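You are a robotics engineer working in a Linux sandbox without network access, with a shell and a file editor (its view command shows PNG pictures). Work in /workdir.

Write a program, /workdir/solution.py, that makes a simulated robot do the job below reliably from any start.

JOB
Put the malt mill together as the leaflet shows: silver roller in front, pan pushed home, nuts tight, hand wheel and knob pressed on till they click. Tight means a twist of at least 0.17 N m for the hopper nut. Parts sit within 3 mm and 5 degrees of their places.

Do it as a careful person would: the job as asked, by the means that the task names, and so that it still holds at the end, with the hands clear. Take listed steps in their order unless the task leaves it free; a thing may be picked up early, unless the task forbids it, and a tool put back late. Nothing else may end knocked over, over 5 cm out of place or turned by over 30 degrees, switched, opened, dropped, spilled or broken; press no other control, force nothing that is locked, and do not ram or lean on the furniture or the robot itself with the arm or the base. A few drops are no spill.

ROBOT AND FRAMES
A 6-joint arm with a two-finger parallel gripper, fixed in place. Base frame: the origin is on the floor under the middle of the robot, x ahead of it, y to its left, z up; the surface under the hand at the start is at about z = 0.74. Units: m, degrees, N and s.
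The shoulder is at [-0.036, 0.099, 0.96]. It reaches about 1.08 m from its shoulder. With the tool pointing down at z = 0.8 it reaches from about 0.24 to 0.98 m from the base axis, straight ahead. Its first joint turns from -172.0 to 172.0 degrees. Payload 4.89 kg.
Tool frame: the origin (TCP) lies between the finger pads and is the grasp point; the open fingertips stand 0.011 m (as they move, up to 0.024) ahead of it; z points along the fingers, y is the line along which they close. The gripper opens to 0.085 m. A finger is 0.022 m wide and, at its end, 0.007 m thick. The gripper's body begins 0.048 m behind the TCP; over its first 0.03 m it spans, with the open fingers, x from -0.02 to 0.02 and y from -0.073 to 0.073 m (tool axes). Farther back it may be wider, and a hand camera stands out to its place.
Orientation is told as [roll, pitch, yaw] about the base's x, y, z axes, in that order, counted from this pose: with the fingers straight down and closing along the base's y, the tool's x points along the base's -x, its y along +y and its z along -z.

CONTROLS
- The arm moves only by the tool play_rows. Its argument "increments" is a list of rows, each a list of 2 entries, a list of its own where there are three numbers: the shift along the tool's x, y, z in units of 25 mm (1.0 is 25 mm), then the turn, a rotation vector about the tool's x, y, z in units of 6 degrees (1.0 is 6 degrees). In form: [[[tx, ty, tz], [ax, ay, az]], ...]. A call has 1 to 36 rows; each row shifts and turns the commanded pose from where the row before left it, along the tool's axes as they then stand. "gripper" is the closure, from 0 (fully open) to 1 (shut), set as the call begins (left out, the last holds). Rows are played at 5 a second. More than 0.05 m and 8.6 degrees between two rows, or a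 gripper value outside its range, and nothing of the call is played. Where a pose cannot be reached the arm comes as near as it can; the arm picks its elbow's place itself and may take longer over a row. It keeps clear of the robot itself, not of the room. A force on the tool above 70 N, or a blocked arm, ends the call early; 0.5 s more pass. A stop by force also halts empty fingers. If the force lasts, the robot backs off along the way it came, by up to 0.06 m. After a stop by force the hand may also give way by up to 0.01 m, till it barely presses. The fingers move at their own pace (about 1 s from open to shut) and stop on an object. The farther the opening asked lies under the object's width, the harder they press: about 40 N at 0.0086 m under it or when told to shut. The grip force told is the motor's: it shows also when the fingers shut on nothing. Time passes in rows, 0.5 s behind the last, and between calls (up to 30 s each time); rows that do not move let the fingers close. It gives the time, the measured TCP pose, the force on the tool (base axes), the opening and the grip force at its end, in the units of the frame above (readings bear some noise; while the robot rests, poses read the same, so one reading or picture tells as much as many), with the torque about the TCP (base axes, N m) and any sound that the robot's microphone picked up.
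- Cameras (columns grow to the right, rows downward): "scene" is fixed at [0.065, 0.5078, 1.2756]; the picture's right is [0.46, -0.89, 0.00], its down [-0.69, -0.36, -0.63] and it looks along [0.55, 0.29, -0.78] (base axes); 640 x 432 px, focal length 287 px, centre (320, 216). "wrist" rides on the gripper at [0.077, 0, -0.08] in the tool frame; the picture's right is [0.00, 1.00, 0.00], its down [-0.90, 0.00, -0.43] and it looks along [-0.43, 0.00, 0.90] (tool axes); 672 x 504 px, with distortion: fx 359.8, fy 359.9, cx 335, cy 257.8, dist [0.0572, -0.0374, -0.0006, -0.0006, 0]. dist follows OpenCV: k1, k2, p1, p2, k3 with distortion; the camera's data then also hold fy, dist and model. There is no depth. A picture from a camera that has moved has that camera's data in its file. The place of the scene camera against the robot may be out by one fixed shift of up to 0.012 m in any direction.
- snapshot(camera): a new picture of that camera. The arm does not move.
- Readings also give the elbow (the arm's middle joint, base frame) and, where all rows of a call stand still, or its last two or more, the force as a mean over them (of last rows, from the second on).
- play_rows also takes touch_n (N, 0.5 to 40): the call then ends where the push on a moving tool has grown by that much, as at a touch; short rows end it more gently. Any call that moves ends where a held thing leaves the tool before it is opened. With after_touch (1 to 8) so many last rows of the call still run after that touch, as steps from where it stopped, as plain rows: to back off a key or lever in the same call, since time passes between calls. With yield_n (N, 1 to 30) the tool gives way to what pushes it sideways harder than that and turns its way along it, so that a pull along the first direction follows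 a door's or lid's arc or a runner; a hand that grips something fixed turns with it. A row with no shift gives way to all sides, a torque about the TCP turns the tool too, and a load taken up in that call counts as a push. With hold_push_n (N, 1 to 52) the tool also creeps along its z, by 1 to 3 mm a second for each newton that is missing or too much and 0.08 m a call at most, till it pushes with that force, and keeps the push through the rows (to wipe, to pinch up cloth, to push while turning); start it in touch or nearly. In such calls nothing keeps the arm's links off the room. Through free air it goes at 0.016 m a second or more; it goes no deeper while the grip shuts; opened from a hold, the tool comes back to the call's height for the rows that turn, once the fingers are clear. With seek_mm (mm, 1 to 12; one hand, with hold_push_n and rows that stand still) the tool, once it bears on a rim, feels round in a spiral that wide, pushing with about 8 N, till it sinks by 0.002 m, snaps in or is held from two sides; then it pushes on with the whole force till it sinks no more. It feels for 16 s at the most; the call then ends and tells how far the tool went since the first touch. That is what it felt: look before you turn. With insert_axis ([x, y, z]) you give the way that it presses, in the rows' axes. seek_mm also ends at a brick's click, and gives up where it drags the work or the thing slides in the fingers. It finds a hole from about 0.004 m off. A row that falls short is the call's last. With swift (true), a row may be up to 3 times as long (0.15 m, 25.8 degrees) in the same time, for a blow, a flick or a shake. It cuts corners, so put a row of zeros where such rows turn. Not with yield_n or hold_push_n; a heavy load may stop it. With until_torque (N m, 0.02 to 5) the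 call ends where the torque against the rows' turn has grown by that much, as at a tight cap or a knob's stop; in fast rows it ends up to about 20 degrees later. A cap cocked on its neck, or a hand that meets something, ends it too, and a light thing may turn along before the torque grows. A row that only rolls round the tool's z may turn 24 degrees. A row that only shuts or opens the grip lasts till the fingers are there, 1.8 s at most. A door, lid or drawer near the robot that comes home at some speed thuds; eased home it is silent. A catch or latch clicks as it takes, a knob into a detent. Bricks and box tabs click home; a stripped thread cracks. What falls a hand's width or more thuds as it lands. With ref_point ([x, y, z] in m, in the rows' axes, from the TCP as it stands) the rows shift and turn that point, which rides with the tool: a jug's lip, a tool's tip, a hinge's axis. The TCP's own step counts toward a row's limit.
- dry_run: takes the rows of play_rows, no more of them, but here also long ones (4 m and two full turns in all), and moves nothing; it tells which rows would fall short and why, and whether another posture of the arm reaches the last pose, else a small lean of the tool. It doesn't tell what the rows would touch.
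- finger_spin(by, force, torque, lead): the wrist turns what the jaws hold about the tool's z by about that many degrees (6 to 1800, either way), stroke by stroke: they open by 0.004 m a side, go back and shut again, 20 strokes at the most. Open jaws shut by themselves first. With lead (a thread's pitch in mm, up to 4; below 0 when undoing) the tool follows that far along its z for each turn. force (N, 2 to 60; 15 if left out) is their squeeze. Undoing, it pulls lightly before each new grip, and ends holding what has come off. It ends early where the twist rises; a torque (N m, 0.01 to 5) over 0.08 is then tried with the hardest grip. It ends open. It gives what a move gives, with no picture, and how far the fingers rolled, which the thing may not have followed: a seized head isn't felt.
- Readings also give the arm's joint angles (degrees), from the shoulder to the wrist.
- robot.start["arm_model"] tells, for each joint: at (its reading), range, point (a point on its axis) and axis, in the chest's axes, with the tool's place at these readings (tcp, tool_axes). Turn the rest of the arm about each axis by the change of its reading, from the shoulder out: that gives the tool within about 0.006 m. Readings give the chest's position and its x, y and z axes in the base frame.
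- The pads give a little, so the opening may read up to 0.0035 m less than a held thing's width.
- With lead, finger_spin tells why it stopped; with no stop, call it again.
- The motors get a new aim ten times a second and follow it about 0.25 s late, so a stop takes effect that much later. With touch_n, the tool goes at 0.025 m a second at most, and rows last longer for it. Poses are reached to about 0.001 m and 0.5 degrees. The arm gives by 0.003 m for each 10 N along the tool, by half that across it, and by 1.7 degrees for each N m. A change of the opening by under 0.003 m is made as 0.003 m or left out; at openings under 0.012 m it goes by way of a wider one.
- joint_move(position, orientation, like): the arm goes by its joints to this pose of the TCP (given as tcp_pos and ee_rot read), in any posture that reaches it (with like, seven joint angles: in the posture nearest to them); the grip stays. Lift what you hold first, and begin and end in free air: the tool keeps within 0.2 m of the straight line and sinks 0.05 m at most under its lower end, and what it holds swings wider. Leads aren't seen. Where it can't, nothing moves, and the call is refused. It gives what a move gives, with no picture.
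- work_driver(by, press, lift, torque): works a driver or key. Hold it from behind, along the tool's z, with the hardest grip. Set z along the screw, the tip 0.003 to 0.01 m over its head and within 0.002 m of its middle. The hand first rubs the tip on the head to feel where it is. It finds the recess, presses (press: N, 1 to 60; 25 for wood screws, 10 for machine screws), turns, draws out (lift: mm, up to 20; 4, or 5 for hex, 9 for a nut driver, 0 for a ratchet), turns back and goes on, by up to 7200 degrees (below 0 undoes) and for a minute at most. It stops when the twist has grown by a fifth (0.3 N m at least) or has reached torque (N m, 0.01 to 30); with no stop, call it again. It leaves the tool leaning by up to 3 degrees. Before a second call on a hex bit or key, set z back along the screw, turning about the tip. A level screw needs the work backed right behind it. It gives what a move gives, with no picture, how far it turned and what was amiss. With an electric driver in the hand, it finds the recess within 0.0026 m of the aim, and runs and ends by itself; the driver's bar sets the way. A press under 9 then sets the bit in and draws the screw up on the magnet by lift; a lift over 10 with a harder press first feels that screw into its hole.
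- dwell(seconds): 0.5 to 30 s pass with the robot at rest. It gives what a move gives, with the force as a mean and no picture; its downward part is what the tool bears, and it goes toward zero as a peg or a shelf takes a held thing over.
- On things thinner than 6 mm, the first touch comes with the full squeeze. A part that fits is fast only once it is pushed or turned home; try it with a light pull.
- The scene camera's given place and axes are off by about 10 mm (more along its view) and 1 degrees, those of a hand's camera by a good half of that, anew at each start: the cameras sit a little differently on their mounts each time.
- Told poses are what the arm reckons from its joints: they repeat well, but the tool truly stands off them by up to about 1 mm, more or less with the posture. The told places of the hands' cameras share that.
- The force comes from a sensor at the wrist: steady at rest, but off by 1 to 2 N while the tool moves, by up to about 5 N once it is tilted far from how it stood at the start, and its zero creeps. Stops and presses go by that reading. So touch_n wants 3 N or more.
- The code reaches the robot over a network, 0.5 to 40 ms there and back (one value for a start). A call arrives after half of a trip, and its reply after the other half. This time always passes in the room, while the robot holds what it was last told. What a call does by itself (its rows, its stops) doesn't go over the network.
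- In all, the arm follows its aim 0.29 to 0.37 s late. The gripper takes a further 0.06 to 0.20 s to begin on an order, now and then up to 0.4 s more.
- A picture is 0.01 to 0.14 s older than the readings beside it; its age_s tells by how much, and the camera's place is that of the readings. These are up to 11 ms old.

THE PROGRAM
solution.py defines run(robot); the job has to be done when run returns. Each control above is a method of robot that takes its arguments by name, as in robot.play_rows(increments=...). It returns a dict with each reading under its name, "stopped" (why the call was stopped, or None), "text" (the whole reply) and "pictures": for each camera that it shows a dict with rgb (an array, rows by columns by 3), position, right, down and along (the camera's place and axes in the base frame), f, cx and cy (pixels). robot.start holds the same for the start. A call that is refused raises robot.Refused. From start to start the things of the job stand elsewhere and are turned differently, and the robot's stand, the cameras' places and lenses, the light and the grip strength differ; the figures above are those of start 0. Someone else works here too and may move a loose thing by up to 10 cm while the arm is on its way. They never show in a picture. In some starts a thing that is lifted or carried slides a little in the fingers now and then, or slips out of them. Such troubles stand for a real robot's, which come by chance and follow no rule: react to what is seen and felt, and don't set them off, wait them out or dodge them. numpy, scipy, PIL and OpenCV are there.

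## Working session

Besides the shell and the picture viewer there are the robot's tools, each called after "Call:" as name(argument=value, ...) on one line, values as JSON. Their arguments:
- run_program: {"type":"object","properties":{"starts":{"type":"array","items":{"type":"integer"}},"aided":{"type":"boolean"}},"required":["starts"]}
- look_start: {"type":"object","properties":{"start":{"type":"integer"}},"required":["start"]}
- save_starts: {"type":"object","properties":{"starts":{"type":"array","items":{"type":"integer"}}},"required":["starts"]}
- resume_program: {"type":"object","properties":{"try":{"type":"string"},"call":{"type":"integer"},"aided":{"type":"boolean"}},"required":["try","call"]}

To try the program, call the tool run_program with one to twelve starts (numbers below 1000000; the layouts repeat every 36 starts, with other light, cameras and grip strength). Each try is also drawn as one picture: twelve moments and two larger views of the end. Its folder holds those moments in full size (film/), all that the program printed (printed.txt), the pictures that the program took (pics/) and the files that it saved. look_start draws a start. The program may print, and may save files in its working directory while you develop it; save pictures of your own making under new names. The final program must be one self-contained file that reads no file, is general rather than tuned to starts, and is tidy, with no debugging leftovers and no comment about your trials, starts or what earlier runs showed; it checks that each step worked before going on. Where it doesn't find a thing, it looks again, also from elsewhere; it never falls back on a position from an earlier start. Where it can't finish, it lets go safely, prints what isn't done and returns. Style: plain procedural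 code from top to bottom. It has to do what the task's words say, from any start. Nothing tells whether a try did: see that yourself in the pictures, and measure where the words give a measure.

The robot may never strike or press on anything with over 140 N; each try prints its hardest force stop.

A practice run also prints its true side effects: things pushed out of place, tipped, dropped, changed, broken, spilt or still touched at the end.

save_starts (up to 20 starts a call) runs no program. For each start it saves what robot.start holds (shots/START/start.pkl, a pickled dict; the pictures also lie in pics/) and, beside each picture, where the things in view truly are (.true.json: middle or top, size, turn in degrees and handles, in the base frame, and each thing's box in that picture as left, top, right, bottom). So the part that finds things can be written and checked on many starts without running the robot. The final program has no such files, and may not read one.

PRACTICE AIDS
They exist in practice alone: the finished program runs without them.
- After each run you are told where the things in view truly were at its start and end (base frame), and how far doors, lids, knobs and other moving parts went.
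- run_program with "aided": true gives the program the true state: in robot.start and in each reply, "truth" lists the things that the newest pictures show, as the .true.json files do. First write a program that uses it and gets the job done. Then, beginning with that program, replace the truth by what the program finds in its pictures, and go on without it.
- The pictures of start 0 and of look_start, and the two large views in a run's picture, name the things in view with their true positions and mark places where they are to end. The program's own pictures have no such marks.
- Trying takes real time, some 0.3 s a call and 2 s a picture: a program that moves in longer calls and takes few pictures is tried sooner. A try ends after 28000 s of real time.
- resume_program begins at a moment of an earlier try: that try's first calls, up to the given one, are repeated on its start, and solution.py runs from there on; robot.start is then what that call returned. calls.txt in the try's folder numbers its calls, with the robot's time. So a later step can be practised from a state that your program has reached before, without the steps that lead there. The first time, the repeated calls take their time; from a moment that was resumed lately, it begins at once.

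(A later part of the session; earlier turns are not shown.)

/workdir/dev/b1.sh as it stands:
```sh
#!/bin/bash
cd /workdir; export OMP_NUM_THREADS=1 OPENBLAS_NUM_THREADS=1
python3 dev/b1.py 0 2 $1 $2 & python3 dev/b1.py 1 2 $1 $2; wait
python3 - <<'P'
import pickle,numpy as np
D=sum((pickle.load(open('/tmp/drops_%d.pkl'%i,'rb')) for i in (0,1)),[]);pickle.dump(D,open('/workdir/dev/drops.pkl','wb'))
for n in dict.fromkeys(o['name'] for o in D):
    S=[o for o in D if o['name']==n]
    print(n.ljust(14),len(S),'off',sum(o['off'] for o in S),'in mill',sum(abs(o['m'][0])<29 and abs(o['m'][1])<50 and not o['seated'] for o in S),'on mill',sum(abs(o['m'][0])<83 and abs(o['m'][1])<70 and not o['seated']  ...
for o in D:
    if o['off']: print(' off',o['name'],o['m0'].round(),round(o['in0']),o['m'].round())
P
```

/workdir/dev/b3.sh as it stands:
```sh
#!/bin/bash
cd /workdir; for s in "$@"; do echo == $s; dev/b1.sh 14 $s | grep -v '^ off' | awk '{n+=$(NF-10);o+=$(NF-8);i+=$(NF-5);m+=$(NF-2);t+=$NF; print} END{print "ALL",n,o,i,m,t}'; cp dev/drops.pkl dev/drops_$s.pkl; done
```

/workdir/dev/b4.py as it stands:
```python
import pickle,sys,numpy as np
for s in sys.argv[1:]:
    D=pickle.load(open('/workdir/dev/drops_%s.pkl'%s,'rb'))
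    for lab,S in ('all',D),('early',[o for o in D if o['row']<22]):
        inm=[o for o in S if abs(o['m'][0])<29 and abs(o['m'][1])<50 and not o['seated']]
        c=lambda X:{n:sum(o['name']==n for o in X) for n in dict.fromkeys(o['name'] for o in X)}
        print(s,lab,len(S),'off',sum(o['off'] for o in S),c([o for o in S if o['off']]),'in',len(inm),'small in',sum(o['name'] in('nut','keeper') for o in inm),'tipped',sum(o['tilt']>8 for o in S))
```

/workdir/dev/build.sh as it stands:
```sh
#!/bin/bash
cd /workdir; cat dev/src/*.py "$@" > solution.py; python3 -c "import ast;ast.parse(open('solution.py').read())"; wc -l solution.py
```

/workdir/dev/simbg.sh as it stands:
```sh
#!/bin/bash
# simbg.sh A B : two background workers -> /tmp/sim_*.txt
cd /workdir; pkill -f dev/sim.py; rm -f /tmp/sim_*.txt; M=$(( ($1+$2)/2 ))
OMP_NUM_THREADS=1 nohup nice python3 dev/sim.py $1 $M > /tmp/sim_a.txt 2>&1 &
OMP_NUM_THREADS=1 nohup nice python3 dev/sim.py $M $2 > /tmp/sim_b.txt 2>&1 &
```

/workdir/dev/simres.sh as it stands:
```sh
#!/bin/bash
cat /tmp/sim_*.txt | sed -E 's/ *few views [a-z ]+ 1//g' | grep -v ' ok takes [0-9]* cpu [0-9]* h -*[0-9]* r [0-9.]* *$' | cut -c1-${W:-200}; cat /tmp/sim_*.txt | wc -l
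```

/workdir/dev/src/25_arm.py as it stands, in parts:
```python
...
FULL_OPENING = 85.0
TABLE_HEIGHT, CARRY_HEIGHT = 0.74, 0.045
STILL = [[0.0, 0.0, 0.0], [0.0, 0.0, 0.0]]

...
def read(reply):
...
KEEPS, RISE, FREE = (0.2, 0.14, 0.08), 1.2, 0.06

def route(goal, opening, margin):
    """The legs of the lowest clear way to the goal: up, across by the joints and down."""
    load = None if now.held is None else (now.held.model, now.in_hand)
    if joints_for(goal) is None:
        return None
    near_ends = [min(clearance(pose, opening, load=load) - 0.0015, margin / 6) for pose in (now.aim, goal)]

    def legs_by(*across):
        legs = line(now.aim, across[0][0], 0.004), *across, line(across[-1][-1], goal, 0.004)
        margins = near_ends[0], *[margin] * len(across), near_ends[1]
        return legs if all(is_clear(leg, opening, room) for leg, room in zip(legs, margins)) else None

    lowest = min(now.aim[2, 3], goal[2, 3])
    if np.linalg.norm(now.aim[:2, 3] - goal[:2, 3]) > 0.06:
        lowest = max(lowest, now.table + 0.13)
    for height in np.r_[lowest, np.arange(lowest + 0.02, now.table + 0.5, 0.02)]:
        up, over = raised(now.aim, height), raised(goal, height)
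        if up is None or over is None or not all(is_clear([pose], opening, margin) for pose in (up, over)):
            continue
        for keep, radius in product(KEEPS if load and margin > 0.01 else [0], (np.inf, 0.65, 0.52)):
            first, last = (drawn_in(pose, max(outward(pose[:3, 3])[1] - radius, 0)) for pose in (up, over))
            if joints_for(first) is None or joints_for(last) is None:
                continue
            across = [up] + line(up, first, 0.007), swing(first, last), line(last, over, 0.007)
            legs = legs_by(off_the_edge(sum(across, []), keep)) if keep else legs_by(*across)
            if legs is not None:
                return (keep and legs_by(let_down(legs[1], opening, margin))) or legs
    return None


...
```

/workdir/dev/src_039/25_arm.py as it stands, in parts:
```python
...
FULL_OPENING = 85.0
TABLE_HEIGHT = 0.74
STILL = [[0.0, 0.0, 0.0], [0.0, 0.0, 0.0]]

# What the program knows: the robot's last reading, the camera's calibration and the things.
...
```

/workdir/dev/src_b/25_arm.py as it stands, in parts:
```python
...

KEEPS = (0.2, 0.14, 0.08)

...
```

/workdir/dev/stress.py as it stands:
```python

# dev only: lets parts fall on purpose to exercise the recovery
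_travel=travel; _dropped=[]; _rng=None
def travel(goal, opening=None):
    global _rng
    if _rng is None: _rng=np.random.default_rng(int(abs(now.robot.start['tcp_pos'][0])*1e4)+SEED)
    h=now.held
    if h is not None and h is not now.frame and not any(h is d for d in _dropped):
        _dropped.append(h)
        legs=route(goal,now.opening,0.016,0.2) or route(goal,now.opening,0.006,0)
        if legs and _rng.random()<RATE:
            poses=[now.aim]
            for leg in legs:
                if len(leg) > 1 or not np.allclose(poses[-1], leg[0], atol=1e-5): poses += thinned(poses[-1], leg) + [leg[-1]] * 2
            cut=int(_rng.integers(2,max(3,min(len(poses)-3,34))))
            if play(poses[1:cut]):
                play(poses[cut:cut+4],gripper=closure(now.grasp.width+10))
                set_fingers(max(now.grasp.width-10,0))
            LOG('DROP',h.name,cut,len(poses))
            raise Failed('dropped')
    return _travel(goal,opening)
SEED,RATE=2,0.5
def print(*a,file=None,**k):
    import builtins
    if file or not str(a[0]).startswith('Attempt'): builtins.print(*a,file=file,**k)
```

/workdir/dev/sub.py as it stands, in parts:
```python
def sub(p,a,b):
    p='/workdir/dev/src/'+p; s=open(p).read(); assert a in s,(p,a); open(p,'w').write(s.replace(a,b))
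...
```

```bash
cd /workdir; cp dev/src_b/*.py dev/src/; sed -i 's/^KEEPS = (0.2, 0.14, 0.08)$//' dev/src/25_arm.py; cat > /tmp/p.py <<'E'
exec(open('dev/sub.py').read())
sub('25_arm.py','\n\n\n\n\n\ndef route','\n\n\ndef route')
sub('25_arm.py','product(KEEPS if load and margin > 0.01 else [0],','product(EDGE_DISTANCES if load and margin > 0.01 else [0],')
sub('25_arm.py','TABLE_HEIGHT, CARRY_HEIGHT = 0.74, 0.045\n','TABLE_HEIGHT = 0.74\nCARRY_HEIGHT, EDGE_DISTANCES = 0.045, (0.2, 0.14, 0.08)  # a load goes low, and well inside the edge\n')
E
python3 /tmp/p.py; sed -i 's/legs=route(goal,now.opening,0.016,0.2) or route(goal,now.opening,0.006,0)/legs=route(goal,now.opening,0.016) or route(goal,now.opening,0.006)/' dev/stress.py
python3 - <<'E'
import pickle
D=pickle.load(open('/workdir/dev/drops_src_b.pkl','rb'))
S=[o for o in D if abs(o['m'][0])<135 and abs(o['m'][1])<120 and not o['seated']];print(len(S))
pickle.dump(S,open('/workdir/dev/drops.pkl','wb'))
E
nohup dev/b2.sh > /tmp/b2out.txt 2>&1 & sleep 570; cat /tmp/b2out.txt; cat /tmp/b0.txt /tmp/b1.txt | wc -l;  cat /tmp/b0.txt /tmp/b1.txt | grep -v ' ok '
```

```text
1546
1407
524 NOGET 0 pan [-3 -36 38] t90  4s
576 NOGET 0 black_roller [-8 27 63] t3  10s
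822 NOGET 0 nut [-8 -1 129] t129  5s
1368 NOGET 0 nut [4 0 128] t126  4s
1083 NOGET 0 nut [-20 -83 12] t180  4s
1367 NOGET 0 nut [-8 1 131] t43  7s
1395 NOGET 0 black_roller [-10 28 63] t4  7s
```

```bash
cd /workdir; sleep 45; cat /tmp/b0.txt /tmp/b1.txt | grep -v ' ok ' | wc -l; pkill -f b2.py
dev/simbg.sh 200 260; sleep 480; dev/simres.sh
```

```text
7
56
```

```bash
cd /workdir; sleep 40; dev/simres.sh; pkill -f dev/sim.py; dev/build.sh dev/dbg.py; cp -r dev/src dev/src_040; df -h . | tail -1
```

```text
60
2278 solution.py
/dev/vda        252G  9.0G   73G  12% /
```

Call:
run_program(starts=[95,96,97,98,99,119,120,121,122,123,124,125])

```text
start 95: the program ran to its end; ended at 985 s after 509 calls; force stops 0; side effects: none; picture: runs/040_start95/film.png
truly, at the start (base frame, m): mill frame middle [0.534, 0.47, 0.808], turned -76.0 degrees; grist pan middle [0.209, 0.477, 0.761], turned -47.0 degrees; drive roller middle [0.651, 0.241, 0.762], turned -133.0 degrees; idle roller middle [0.69, 0.316, 0.762], turned -133.0 degrees; bearing keeper middle [0.46, 0.302, 0.755], turned 52.0 degrees; bearing keeper middle [0.357, 0.262, 0.755], turned -124.0 degrees; malt hopper middle [0.305, 0.646, 0.777], turned -60.0 degrees; finger guard middle [0.158, 0.732, 0.751], turned 52.0 degrees; hopper lid middle [0.044, 0.672, 0.753], turned 9.0 degrees; hopper nut middle [0.312, 0.333, 0.752], turned 172.0 degrees; hopper nut middle [0.336, 0.437, 0.752], turned 166.0 degrees; hand wheel middle [0.523, 0.168, 0.76], turned -166.0 degrees; roller knob middle [0.127, 0.567, 0.753], turned 114.0 degrees
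truly, at the end (base frame, m): mill frame middle [0.534, 0.47, 0.808], turned -45.0 degrees; grist pan middle [0.523, 0.46, 0.773], turned -45.0 degrees; drive roller middle [0.53, 0.451, 0.825], turned 45.0 degrees; idle roller middle [0.538, 0.489, 0.825], turned -135.0 degrees; bearing keeper middle [0.579, 0.424, 0.846], turned 135.0 degrees; bearing keeper middle [0.489, 0.516, 0.846], turned -45.0 degrees; malt hopper middle [0.535, 0.47, 0.898], turned -45.0 degrees; hopper lid middle [0.535, 0.47, 0.942], turned -45.0 degrees; hopper nut middle [0.579, 0.425, 0.877], turned -112.0 degrees; hopper nut middle [0.489, 0.515, 0.877], turned 39.0 degrees; hand wheel middle [0.596, 0.385, 0.825], turned -135.0 degrees; roller knob middle [0.477, 0.55, 0.825], turned 45.0 degrees
The mill is assembled.

start 96: the program ran to its end; ended at 1122 s after 552 calls; force stops 0; side effects: none; picture: runs/040_start96/film.png
truly, at the start (base frame, m): mill frame middle [0.56, 0.56, 0.808], turned -45.0 degrees; grist pan middle [0.321, 0.594, 0.761], turned 150.0 degrees; drive roller middle [0.709, 0.386, 0.762], turned -146.0 degrees; idle roller middle [0.763, 0.452, 0.762], turned -146.0 degrees; bearing keeper middle [0.506, 0.397, 0.755], turned -54.0 degrees; bearing keeper middle [0.565, 0.341, 0.755], turned -18.0 degrees; malt hopper middle [0.481, 0.77, 0.777], turned 54.0 degrees; finger guard middle [0.221, 0.65, 0.751], turned -136.0 degrees; hopper lid middle [0.149, 0.785, 0.753], turned 136.0 degrees; hopper nut middle [0.412, 0.53, 0.752], turned -136.0 degrees; hopper nut middle [0.461, 0.45, 0.752], turned -146.0 degrees; hand wheel middle [0.665, 0.247, 0.76], turned 8.0 degrees; roller knob middle [0.3, 0.697, 0.753],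 turned -1.0 degrees
truly, at the end (base frame, m): mill frame middle [0.56, 0.559, 0.808], turned -45.0 degrees; grist pan middle [0.55, 0.548, 0.773], turned -45.0 degrees; drive roller middle [0.556, 0.54, 0.825], turned 45.0 degrees; idle roller middle [0.564, 0.578, 0.825], turned -135.0 degrees; bearing keeper middle [0.604, 0.515, 0.846], turned -45.0 degrees; bearing keeper middle [0.515, 0.605, 0.846], turned -45.0 degrees; malt hopper middle [0.56, 0.56, 0.898], turned 135.0 degrees; hopper lid middle [0.561, 0.56, 0.942], turned 134.0 degrees; hopper nut middle [0.515, 0.605, 0.877], turned 95.0 degrees; hopper nut middle [0.605, 0.514, 0.877], turned -82.0 degrees; hand wheel middle [0.622, 0.474, 0.825], turned 45.0 degrees; roller knob middle [0.503, 0.64, 0.825], turned -135.0 degrees
Attempt 1 with the knob: the knob slipped out of the fingers.
The mill is assembled.

start 97: the program ran to its end; ended at 1210 s after 579 calls; force stops 0; side effects: none; picture: runs/040_start97/film.png
truly, at the start (base frame, m): mill frame middle [0.579, 0.592, 0.808], turned 0.0 degrees; grist pan middle [0.36, 0.634, 0.761], turned -57.0 degrees; drive roller middle [0.728, 0.404, 0.762], turned -157.0 degrees; idle roller middle [0.793, 0.457, 0.762], turned -157.0 degrees; bearing keeper middle [0.506, 0.364, 0.755], turned 105.0 degrees; bearing keeper middle [0.752, 0.204, 0.755], turned 78.0 degrees; malt hopper middle [0.454, 0.93, 0.777], turned 172.0 degrees; finger guard middle [0.218, 0.74, 0.751], turned 62.0 degrees; hopper lid middle [0.309, 0.846, 0.753], turned -54.0 degrees; hopper nut middle [0.452, 0.518, 0.752], turned -10.0 degrees; hopper nut middle [0.379, 0.446, 0.752], turned 137.0 degrees; hand wheel middle [0.679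, 0.282, 0.76], turned 162.0 degrees; roller knob middle [0.376, 0.795, 0.753], turned 162.0 degrees
truly, at the end (base frame, m): mill frame middle [0.581, 0.552, 0.808], turned -43.0 degrees; grist pan middle [0.57, 0.541, 0.773], turned -43.0 degrees; drive roller middle [0.577, 0.533, 0.825], turned 47.0 degrees; idle roller middle [0.584, 0.571, 0.825], turned -133.0 degrees; bearing keeper middle [0.627, 0.509, 0.846], turned 136.0 degrees; bearing keeper middle [0.535, 0.597, 0.846], turned 137.0 degrees; malt hopper middle [0.581, 0.552, 0.898], turned 137.0 degrees; hopper lid middle [0.581, 0.553, 0.942], turned -43.0 degrees; hopper nut middle [0.627, 0.509, 0.877], turned 56.0 degrees; hopper nut middle [0.534, 0.596, 0.877], turned 20.0 degrees; hand wheel middle [0.645, 0.469, 0.825], turned 47.0 degrees; roller knob middle [0.521, 0.631, 0.825], turned 47.0 degrees
Attempt 1 with the knob: the knob is not where it was.
The mill is assembled.

start 98: the program ran to its end; ended at 1220 s after 590 calls; force stops 0; side effects: none; picture: runs/040_start98/film.png
truly, at the start (base frame, m): mill frame middle [0.547, 0.56, 0.808], turned -137.0 degrees; grist pan middle [0.287, 0.569, 0.761], turned -44.0 degrees; drive roller middle [0.733, 0.329, 0.762], turned -109.0 degrees; idle roller middle [0.738, 0.414, 0.762], turned -109.0 degrees; bearing keeper middle [0.542, 0.353, 0.755], turned 62.0 degrees; bearing keeper middle [0.443, 0.374, 0.755], turned -66.0 degrees; malt hopper middle [0.385, 0.721, 0.777], turned 104.0 degrees; finger guard middle [0.207, 0.855, 0.751], turned 76.0 degrees; hopper lid middle [0.092, 0.737, 0.753], turned -121.0 degrees; hopper nut middle [0.328, 0.456, 0.752], turned 93.0 degrees; hopper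 nut middle [0.387, 0.56, 0.752], turned 134.0 degrees; hand wheel middle [0.617, 0.204, 0.76], turned 135.0 degrees; roller knob middle [0.212, 0.631, 0.753], turned 120.0 degrees
truly, at the end (base frame, m): mill frame middle [0.526, 0.521, 0.808], turned -42.0 degrees; grist pan middle [0.516, 0.51, 0.773], turned -42.0 degrees; drive roller middle [0.523, 0.502, 0.825], turned 48.0 degrees; idle roller middle [0.529, 0.54, 0.825], turned -132.0 degrees; bearing keeper middle [0.479, 0.564, 0.846], turned -43.0 degrees; bearing keeper middle [0.574, 0.479, 0.846], turned -42.0 degrees; malt hopper middle [0.526, 0.522, 0.898], turned 138.0 degrees; hopper lid middle [0.527, 0.524, 0.942], turned 138.0 degrees; hopper nut middle [0.574, 0.478, 0.877], turned 153.0 degrees; hopper nut middle [0.479, 0.564, 0.877], turned 8.0 degrees; hand wheel middle [0.593, 0.44, 0.825], turned -133.0 degrees; roller knob middle [0.465, 0.598, 0.825], turned 48.0 degrees
Attempt 1 with the keeper: the arm was stopped on its way: stopped in row 3: the held thing left the tool; the commanded pose is now the measured one.
The mill is assembled.

start 99: the program ran to its end; ended at 1169 s after 560 calls; force stops 0; side effects: none; picture: runs/040_start99/film.png
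truly, at the start (base frame, m): mill frame middle [0.347, 0.555, 0.808], turned -48.0 degrees; grist pan middle [0.143, 0.575, 0.761], turned 49.0 degrees; drive roller middle [0.588, 0.356, 0.762], turned -112.0 degrees; idle roller middle [0.598, 0.441, 0.762], turned -112.0 degrees; bearing keeper middle [0.357, 0.375, 0.755], turned 125.0 degrees; bearing keeper middle [0.428, 0.3, 0.755], turned 7.0 degrees; malt hopper middle [0.214, 0.723, 0.777], turned -35.0 degrees; finger guard middle [-0.036, 0.799, 0.751], turned -142.0 degrees; hopper lid middle [0.42, 0.76, 0.753], turned 131.0 degrees; hopper nut middle [0.197, 0.461, 0.752], turned 155.0 degrees; hopper nut middle [0.438, 0.386, 0.752], turned 145.0 degrees; hand wheel middle [0.467, 0.192, 0.76], turned -77.0 degrees; roller knob middle [0.141, 0.904, 0.753], turned -32.0 degrees
truly, at the end (base frame, m): mill frame middle [0.347, 0.555, 0.808], turned -48.0 degrees; grist pan middle [0.336, 0.545, 0.773], turned -48.0 degrees; drive roller middle [0.341, 0.536, 0.825], turned 42.0 degrees; bearing keeper middle [0.39, 0.508, 0.846], turned 132.0 degrees; bearing keeper middle [0.304, 0.603, 0.846], turned -48.0 degrees; malt hopper middle [0.347, 0.555, 0.898], turned 132.0 degrees; hopper lid middle [0.347, 0.556, 0.942], turned 133.0 degrees; hopper nut middle [0.304, 0.602, 0.877], turned 26.0 degrees; hopper nut middle [0.39, 0.507, 0.877], turned -139.0 degrees; hand wheel middle [0.404, 0.466, 0.825], turned 43.0 degrees; roller knob middle [0.294, 0.638, 0.825], turned 42.0 degrees
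Attempt 1 with the silver roller: the silver roller slipped out of the fingers.
Attempt 1 with the keeper: the keeper is not between the fingers.
Attempt 1 with the hopper: the arm was stopped on its way: stopped in row 9: the held thing left the tool; the commanded pose is now the measured one.
The mill is assembled.

start 119: the program ran to its end; ended at 1341 s after 618 calls; force stops 0; side effects: none; picture: runs/040_start119/film.png
truly, at the start (base frame, m): mill frame middle [0.441, 0.595, 0.808], turned 45.0 degrees; grist pan middle [0.256, 0.495, 0.761], turned -45.0 degrees; drive roller middle [0.678, 0.273, 0.762], turned -118.0 degrees; idle roller middle [0.696, 0.356, 0.762], turned -118.0 degrees; bearing keeper middle [0.514, 0.391, 0.755], turned -144.0 degrees; bearing keeper middle [0.605, 0.508, 0.755], turned -116.0 degrees; malt hopper middle [0.347, 0.806, 0.777], turned 89.0 degrees; finger guard middle [0.249, 0.647, 0.751], turned 77.0 degrees; hopper lid middle [0.015, 0.776, 0.753], turned 87.0 degrees; hopper nut middle [0.324, 0.473, 0.752], turned 151.0 degrees; hopper nut middle [0.309, 0.419, 0.752], turned 105.0 degrees; hand wheel middle [0.535, 0.191, 0.76], turned 40.0 degrees; roller knob middle [0.236, 0.906, 0.753], turned 116.0 degrees
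truly, at the end (base frame, m): mill frame middle [0.441, 0.596, 0.808], turned -33.0 degrees; grist pan middle [0.432, 0.583, 0.773], turned -33.0 degrees; drive roller middle [0.44, 0.576, 0.825], turned 57.0 degrees; idle roller middle [0.441, 0.615, 0.825], turned -123.0 degrees; bearing keeper middle [0.494, 0.561, 0.846], turned -33.0 degrees; bearing keeper middle [0.387, 0.631, 0.846], turned 147.0 degrees; malt hopper middle [0.441, 0.595, 0.898], turned 147.0 degrees; hopper lid middle [0.44, 0.595, 0.942], turned -32.0 degrees; hopper nut middle [0.494, 0.561, 0.877], turned -134.0 degrees; hopper nut middle [0.387, 0.63, 0.877], turned -9.0 degrees; hand wheel middle [0.519, 0.525, 0.825], turned 59.0 degrees; roller knob middle [0.368, 0.662, 0.825], turned -123.0 degrees
Attempt 1 with the pan: the pan is not where it was.
Attempt 1 with the hand wheel: the arm was stopped on its way: stopped in row 17: the held thing left the tool; the commanded pose is now the measured one.
The mill is assembled.

start 120: the program ran to its end; ended at 1113 s after 540 calls; force stops 0; side effects: none; picture: runs/040_start120/film.png
truly, at the start (base frame, m): mill frame middle [0.487, 0.627, 0.808], turned 126.0 degrees; grist pan middle [0.229, 0.644, 0.761], turned 91.0 degrees; drive roller middle [0.611, 0.448, 0.762], turned -142.0 degrees; idle roller middle [0.661, 0.517, 0.762], turned -142.0 degrees; bearing keeper middle [0.442, 0.421, 0.755], turned -165.0 degrees; bearing keeper middle [0.536, 0.383, 0.755], turned 40.0 degrees; malt hopper middle [0.378, 0.854, 0.777], turned 134.0 degrees; finger guard middle [0.103, 0.689, 0.751], turned 117.0 degrees; hopper lid middle [0.082, 0.861, 0.753], turned 48.0 degrees; hopper nut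 middle [0.372, 0.567, 0.752], turned 177.0 degrees; hopper nut middle [0.324, 0.491, 0.752], turned -122.0 degrees; hand wheel middle [0.601, 0.252, 0.76], turned -176.0 degrees; roller knob middle [0.217, 0.976, 0.753], turned 3.0 degrees; roller rest middle [0.636, 0.483, 0.745], turned -52.0 degrees
truly, at the end (base frame, m): mill frame middle [0.488, 0.627, 0.808], turned -33.0 degrees; grist pan middle [0.478, 0.615, 0.773], turned -33.0 degrees; drive roller middle [0.487, 0.607, 0.825], turned 57.0 degrees; idle roller middle [0.488, 0.647, 0.825], turned -124.0 degrees; bearing keeper middle [0.434, 0.662, 0.846], turned 147.0 degrees; bearing keeper middle [0.541, 0.592, 0.846], turned 147.0 degrees; malt hopper middle [0.487, 0.627, 0.898], turned 147.0 degrees; hopper lid middle [0.487, 0.627, 0.942], turned -33.0 degrees; hopper nut middle [0.541, 0.592, 0.877], turned -120.0 degrees; hopper nut middle [0.434, 0.662, 0.877], turned 131.0 degrees; hand wheel middle [0.565, 0.556, 0.825], turned -125.0 degrees; roller knob middle [0.416, 0.695, 0.825], turned 56.0 degrees
The mill is assembled.

start 121: the program ran to its end; ended at 1082 s after 535 calls; force stops 0; side effects: none; picture: runs/040_start121/film.png
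truly, at the start (base frame, m): mill frame middle [0.467, 0.639, 0.808], turned -58.0 degrees; grist pan middle [0.29, 0.625, 0.761], turned -135.0 degrees; drive roller middle [0.726, 0.357, 0.762], turned -158.0 degrees; idle roller middle [0.793, 0.409, 0.762], turned -158.0 degrees; bearing keeper middle [0.691, 0.635, 0.755], turned 172.0 degrees; bearing keeper middle [0.637, 0.494, 0.755], turned 82.0 degrees; malt hopper middle [0.464, 0.906, 0.777], turned -51.0 degrees; finger guard middle [0.276, 0.803, 0.751], turned -48.0 degrees; hopper lid middle [0.082, 0.866, 0.753], turned 102.0 degrees; hopper nut middle [0.411, 0.501, 0.752], turned 150.0 degrees; hopper nut middle [0.529, 0.395, 0.752], turned -128.0 degrees; hand wheel middle [0.577, 0.304, 0.76], turned 31.0 degrees; roller knob middle [0.212, 0.836, 0.753], turned 136.0 degrees; roller rest middle [0.759, 0.383, 0.745], turned -68.0 degrees
truly, at the end (base frame, m): mill frame middle [0.467, 0.638, 0.808], turned -47.0 degrees; grist pan middle [0.456, 0.628, 0.773], turned -47.0 degrees; drive roller middle [0.462, 0.619, 0.825], turned 43.0 degrees; idle roller middle [0.472, 0.657, 0.825], turned -137.0 degrees; bearing keeper middle [0.424, 0.685, 0.846], turned 133.0 degrees; bearing keeper middle [0.511, 0.591, 0.846], turned 133.0 degrees; malt hopper middle [0.467, 0.639, 0.898], turned -47.0 degrees; hopper lid middle [0.467, 0.638, 0.942], turned 133.0 degrees; hopper nut middle [0.511, 0.592, 0.877], turned -148.0 degrees; hopper nut middle [0.424, 0.685, 0.877], turned 115.0 degrees; hand wheel middle [0.526, 0.551, 0.825], turned -138.0 degrees; roller knob middle [0.413, 0.721, 0.825], turned -137.0 degrees
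The mill is assembled.

start 122: the program ran to its end; ended at 1036 s after 527 calls; force stops 0; side effects: none; picture: runs/040_start122/film.png
truly, at the start (base frame, m): mill frame middle [0.528, 0.554, 0.808], turned -136.0 degrees; grist pan middle [0.244, 0.504, 0.761], turned -50.0 degrees; drive roller middle [0.668, 0.374, 0.762], turned -136.0 degrees; idle roller middle [0.711, 0.447, 0.762], turned -136.0 degrees; bearing keeper middle [0.4, 0.451, 0.755], turned 82.0 degrees; bearing keeper middle [0.37, 0.545, 0.755], turned -132.0 degrees; malt hopper middle [0.361, 0.757, 0.777], turned 0.0 degrees; finger guard middle [0.178, 0.774, 0.751], turned 114.0 degrees; hopper lid middle [0.006, 0.851, 0.753], turned -28.0 degrees; hopper nut middle [0.329, 0.615, 0.752], turned -127.0 degrees; hopper nut middle [0.346, 0.375, 0.752], turned 100.0 degrees; hand wheel middle [0.572, 0.22, 0.76], turned -58.0 degrees; roller knob middle [0.073, 0.722, 0.753], turned 82.0 degrees
truly, at the end (base frame, m): mill frame middle [0.527, 0.575, 0.808], turned -40.0 degrees; grist pan middle [0.517, 0.563, 0.773], turned -40.0 degrees; drive roller middle [0.524, 0.555, 0.825], turned 50.0 degrees; idle roller middle [0.529, 0.594, 0.825], turned -130.0 degrees; bearing keeper middle [0.577, 0.534, 0.846], turned 141.0 degrees; bearing keeper middle [0.477, 0.616, 0.846], turned -39.0 degrees; malt hopper middle [0.527, 0.575, 0.898], turned -39.0 degrees; hopper lid middle [0.528, 0.575, 0.942], turned -40.0 degrees; hopper nut middle [0.477, 0.615, 0.877], turned 108.0 degrees; hopper nut middle [0.576, 0.534, 0.877], turned 167.0 degrees; hand wheel middle [0.596, 0.496, 0.825], turned 52.0 degrees; roller knob middle [0.462, 0.649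, 0.825], turned 50.0 degrees
Attempt 1 with the keeper: the keeper is not where it was.
The mill is assembled.

start 123: the program ran to its end; ended at 937 s after 485 calls; force stops 0; side effects: none; picture: runs/040_start123/film.png
truly, at the start (base frame, m): mill frame middle [0.454, 0.622, 0.808], turned -40.0 degrees; grist pan middle [0.24, 0.627, 0.761], turned -54.0 degrees; drive roller middle [0.603, 0.403, 0.762], turned -118.0 degrees; idle roller middle [0.621, 0.486, 0.762], turned -118.0 degrees; bearing keeper middle [0.385, 0.316, 0.755], turned -117.0 degrees; bearing keeper middle [0.299, 0.518, 0.755], turned 61.0 degrees; malt hopper middle [0.326, 0.776, 0.777], turned 148.0 degrees; finger guard middle [0.168, 0.724, 0.751], turned -160.0 degrees; hopper lid middle [-0.051, 0.805, 0.753], turned -121.0 degrees; hopper nut middle [0.256, 0.443, 0.752], turned 155.0 degrees; hopper nut middle [0.314, 0.377, 0.752], turned 78.0 degrees; hand wheel middle [0.554, 0.283, 0.76], turned -42.0 degrees; roller knob middle [0.117, 0.805, 0.753], turned 165.0 degrees; roller rest middle [0.612, 0.444, 0.745], turned -28.0 degrees
truly, at the end (base frame, m): mill frame middle [0.454, 0.622, 0.808], turned -40.0 degrees; grist pan middle [0.443, 0.611, 0.773], turned -40.0 degrees; drive roller middle [0.451, 0.603, 0.825], turned 51.0 degrees; idle roller middle [0.456, 0.641, 0.825], turned -130.0 degrees; bearing keeper middle [0.503, 0.583, 0.846], turned -39.0 degrees; bearing keeper middle [0.404, 0.664, 0.846], turned 141.0 degrees; malt hopper middle [0.454, 0.623, 0.898], turned 140.0 degrees; hopper lid middle [0.454, 0.623, 0.942], turned 141.0 degrees; hopper nut middle [0.404, 0.663, 0.877], turned 25.0 degrees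; hopper nut middle [0.503, 0.582, 0.877], turned 147.0 degrees; hand wheel middle [0.524, 0.544, 0.825], turned 51.0 degrees; roller knob middle [0.389, 0.697, 0.825], turned 51.0 degrees
The mill is assembled.

start 124: the program ran to its end; ended at 1425 s after 652 calls; force stops 0; side effects: none; picture: runs/040_start124/film.png
truly, at the start (base frame, m): mill frame middle [0.537, 0.645, 0.808], turned -54.0 degrees; grist pan middle [0.25, 0.663, 0.761], turned 11.0 degrees; drive roller middle [0.665, 0.411, 0.762], turned -152.0 degrees; idle roller middle [0.726, 0.47, 0.762], turned -152.0 degrees; bearing keeper middle [0.674, 0.6, 0.755], turned 149.0 degrees; bearing keeper middle [0.51, 0.417, 0.755], turned -124.0 degrees; malt hopper middle [0.305, 0.938, 0.777], turned 83.0 degrees; finger guard middle [0.44, 0.547, 0.751], turned -136.0 degrees; hopper lid middle [0.414, 0.754, 0.753], turned 53.0 degrees; hopper nut middle [0.309, 0.563, 0.752], turned 119.0 degrees; hopper nut middle [0.348, 0.475, 0.752], turned 154.0 degrees; hand wheel middle [0.602, 0.3, 0.76], turned -19.0 degrees; roller knob middle [0.075, 0.815, 0.753], turned -127.0 degrees
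truly, at the end (base frame, m): mill frame middle [0.516, 0.624, 0.808], turned -36.0 degrees; grist pan middle [0.508, 0.611, 0.773], turned -36.0 degrees; drive roller middle [0.515, 0.604, 0.825], turned 54.0 degrees; idle roller middle [0.517, 0.643, 0.825], turned -126.0 degrees; bearing keeper middle [0.465, 0.662, 0.846], turned 144.0 degrees; bearing keeper middle [0.568, 0.587, 0.846], turned -36.0 degrees; malt hopper middle [0.517, 0.624, 0.898], turned 144.0 degrees; hopper lid middle [0.516, 0.623, 0.942], turned 144.0 degrees; hopper nut middle [0.568, 0.586, 0.877], turned 176.0 degrees; hopper nut middle [0.465, 0.661, 0.877], turned 39.0 degrees; hand wheel middle [0.591, 0.549, 0.825], turned -127.0 degrees; roller knob middle [0.447, 0.694, 0.825], turned -126.0 degrees
Attempt 1 with the lid: the lid is not where it was.
Attempt 1 with the knob: the arm was stopped on its way: stopped in row 28: the held thing left the tool; the commanded pose is now the measured one.
The mill is assembled.

start 125: the program ran to its end; ended at 1439 s after 653 calls; force stops 0; side effects: none; picture: runs/040_start125/film.png
truly, at the start (base frame, m): mill frame middle [0.475, 0.533, 0.808], turned -117.0 degrees; grist pan middle [0.225, 0.551, 0.761], turned -50.0 degrees; drive roller middle [0.648, 0.308, 0.762], turned -113.0 degrees; idle roller middle [0.659, 0.392, 0.762], turned -113.0 degrees; bearing keeper middle [0.296, 0.409, 0.755], turned -140.0 degrees; bearing keeper middle [0.455, 0.341, 0.755], turned 168.0 degrees; malt hopper middle [0.307, 0.712, 0.777], turned -106.0 degrees; finger guard middle [0.069, 0.661, 0.751], turned 169.0 degrees; hopper lid middle [0.05, 0.803, 0.753], turned 101.0 degrees; hopper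 nut middle [0.364, 0.598, 0.752], turned 56.0 degrees; hopper nut middle [0.339, 0.475, 0.752], turned 28.0 degrees; hand wheel middle [0.533, 0.227, 0.76], turned -11.0 degrees; roller knob middle [0.185, 0.644, 0.753], turned 107.0 degrees
truly, at the end (base frame, m): mill frame middle [0.475, 0.533, 0.808], turned -38.0 degrees; grist pan middle [0.467, 0.52, 0.773], turned -38.0 degrees; drive roller middle [0.474, 0.514, 0.825], turned 52.0 degrees; idle roller middle [0.477, 0.553, 0.825], turned -128.0 degrees; bearing keeper middle [0.425, 0.573, 0.846], turned 142.0 degrees; bearing keeper middle [0.526, 0.494, 0.846], turned 142.0 degrees; malt hopper middle [0.476, 0.534, 0.898], turned -38.0 degrees; hopper lid middle [0.476, 0.535, 0.942], turned -38.0 degrees; hopper nut middle [0.425, 0.572, 0.877], turned 165.0 degrees; hopper nut middle [0.526, 0.494, 0.877], turned 88.0 degrees; hand wheel middle [0.548, 0.456, 0.825], turned 53.0 degrees; roller knob middle [0.409, 0.606, 0.825], turned -128.0 degrees
Attempt 1 with the nut: the arm was stopped on its way: stopped in row 13: the held thing left the tool; the commanded pose is now the measured one.
Attempt 1 with the knob: the arm was stopped on its way: stopped in row 16: the held thing left the tool; the commanded pose is now the measured one.
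Attempt 2 with the knob: no clear way for the arm.
Attempt 3 with the knob: there is something in the way of the knob.
The mill is assembled.
```

```bash
cd /workdir && ls && ls dev && wc -l dev/src/* && cat dev/build.sh && grep -n "Attempt" -B3 -A3 runs/040_start125/log.txt | head -120
```

```text
dev
pics
runs
shots
solution.py
start0
b1.py
b1.sh
b2.py
b2.sh
b3.py
b3.sh
b4.py
build.sh
cal0.pkl
cal17.pkl
chk.py
crop.py
d1.py
d2.py
d3.py
dbg.py
dims.py
drops.pkl
drops_039.pkl
drops_old.pkl
drops_src_039.pkl
drops_src_a.pkl
drops_src_b.pkl
drops_src_c.pkl
drops_src_d.pkl
e1.py
e2.py
e3.py
e4.py
e5.py
e6.py
e7.py
e7h.py
e8.py
e9.py
finds.py
geo.py
inhand.py
lay.py
layouts.pkl
lg.sh
lib0.py
load.py
mont.py
phys.py
raw.py
risk.py
scenes0.png
scenes1.png
scenes2.png
show.py
sim.py
simbg.sh
simres.sh
src
src_030
src_031b
src_037
src_038
src_039
src_040
src_a
src_b
src_c
src_d
ssum.sh
stat.py
stress.py
sub.py
sum.sh
sv.py
t1.py
t10.py
t11.py
t12.py
t13.py
t14.py
t15.py
t16.py
t17.py
t18.py
t19.py
t2.py
t3.py
t4.py
t5.py
t6.py
t7.py
t8.py
t9.py
top.py
v.png
v1.png
v2.png
ways.py
   234 dev/src/10_base.py
   123 dev/src/20_parts.py
   319 dev/src/25_arm.py
   134 dev/src/30_fit.py
    83 dev/src/35_view.py
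   137 dev/src/40_things.py
   268 dev/src/50_find.py
   112 dev/src/52_stray.py
   171 dev/src/55_survey.py
    61 dev/src/60_plan.py
    60 dev/src/65_frame.py
   257 dev/src/70_steps.py
   250 dev/src/80_mount.py
  2209 total
#!/bin/bash
cd /workdir; cat dev/src/*.py "$@" > solution.py; python3 -c "import ast;ast.parse(open('solution.py').read())"; wc -l solution.py
```

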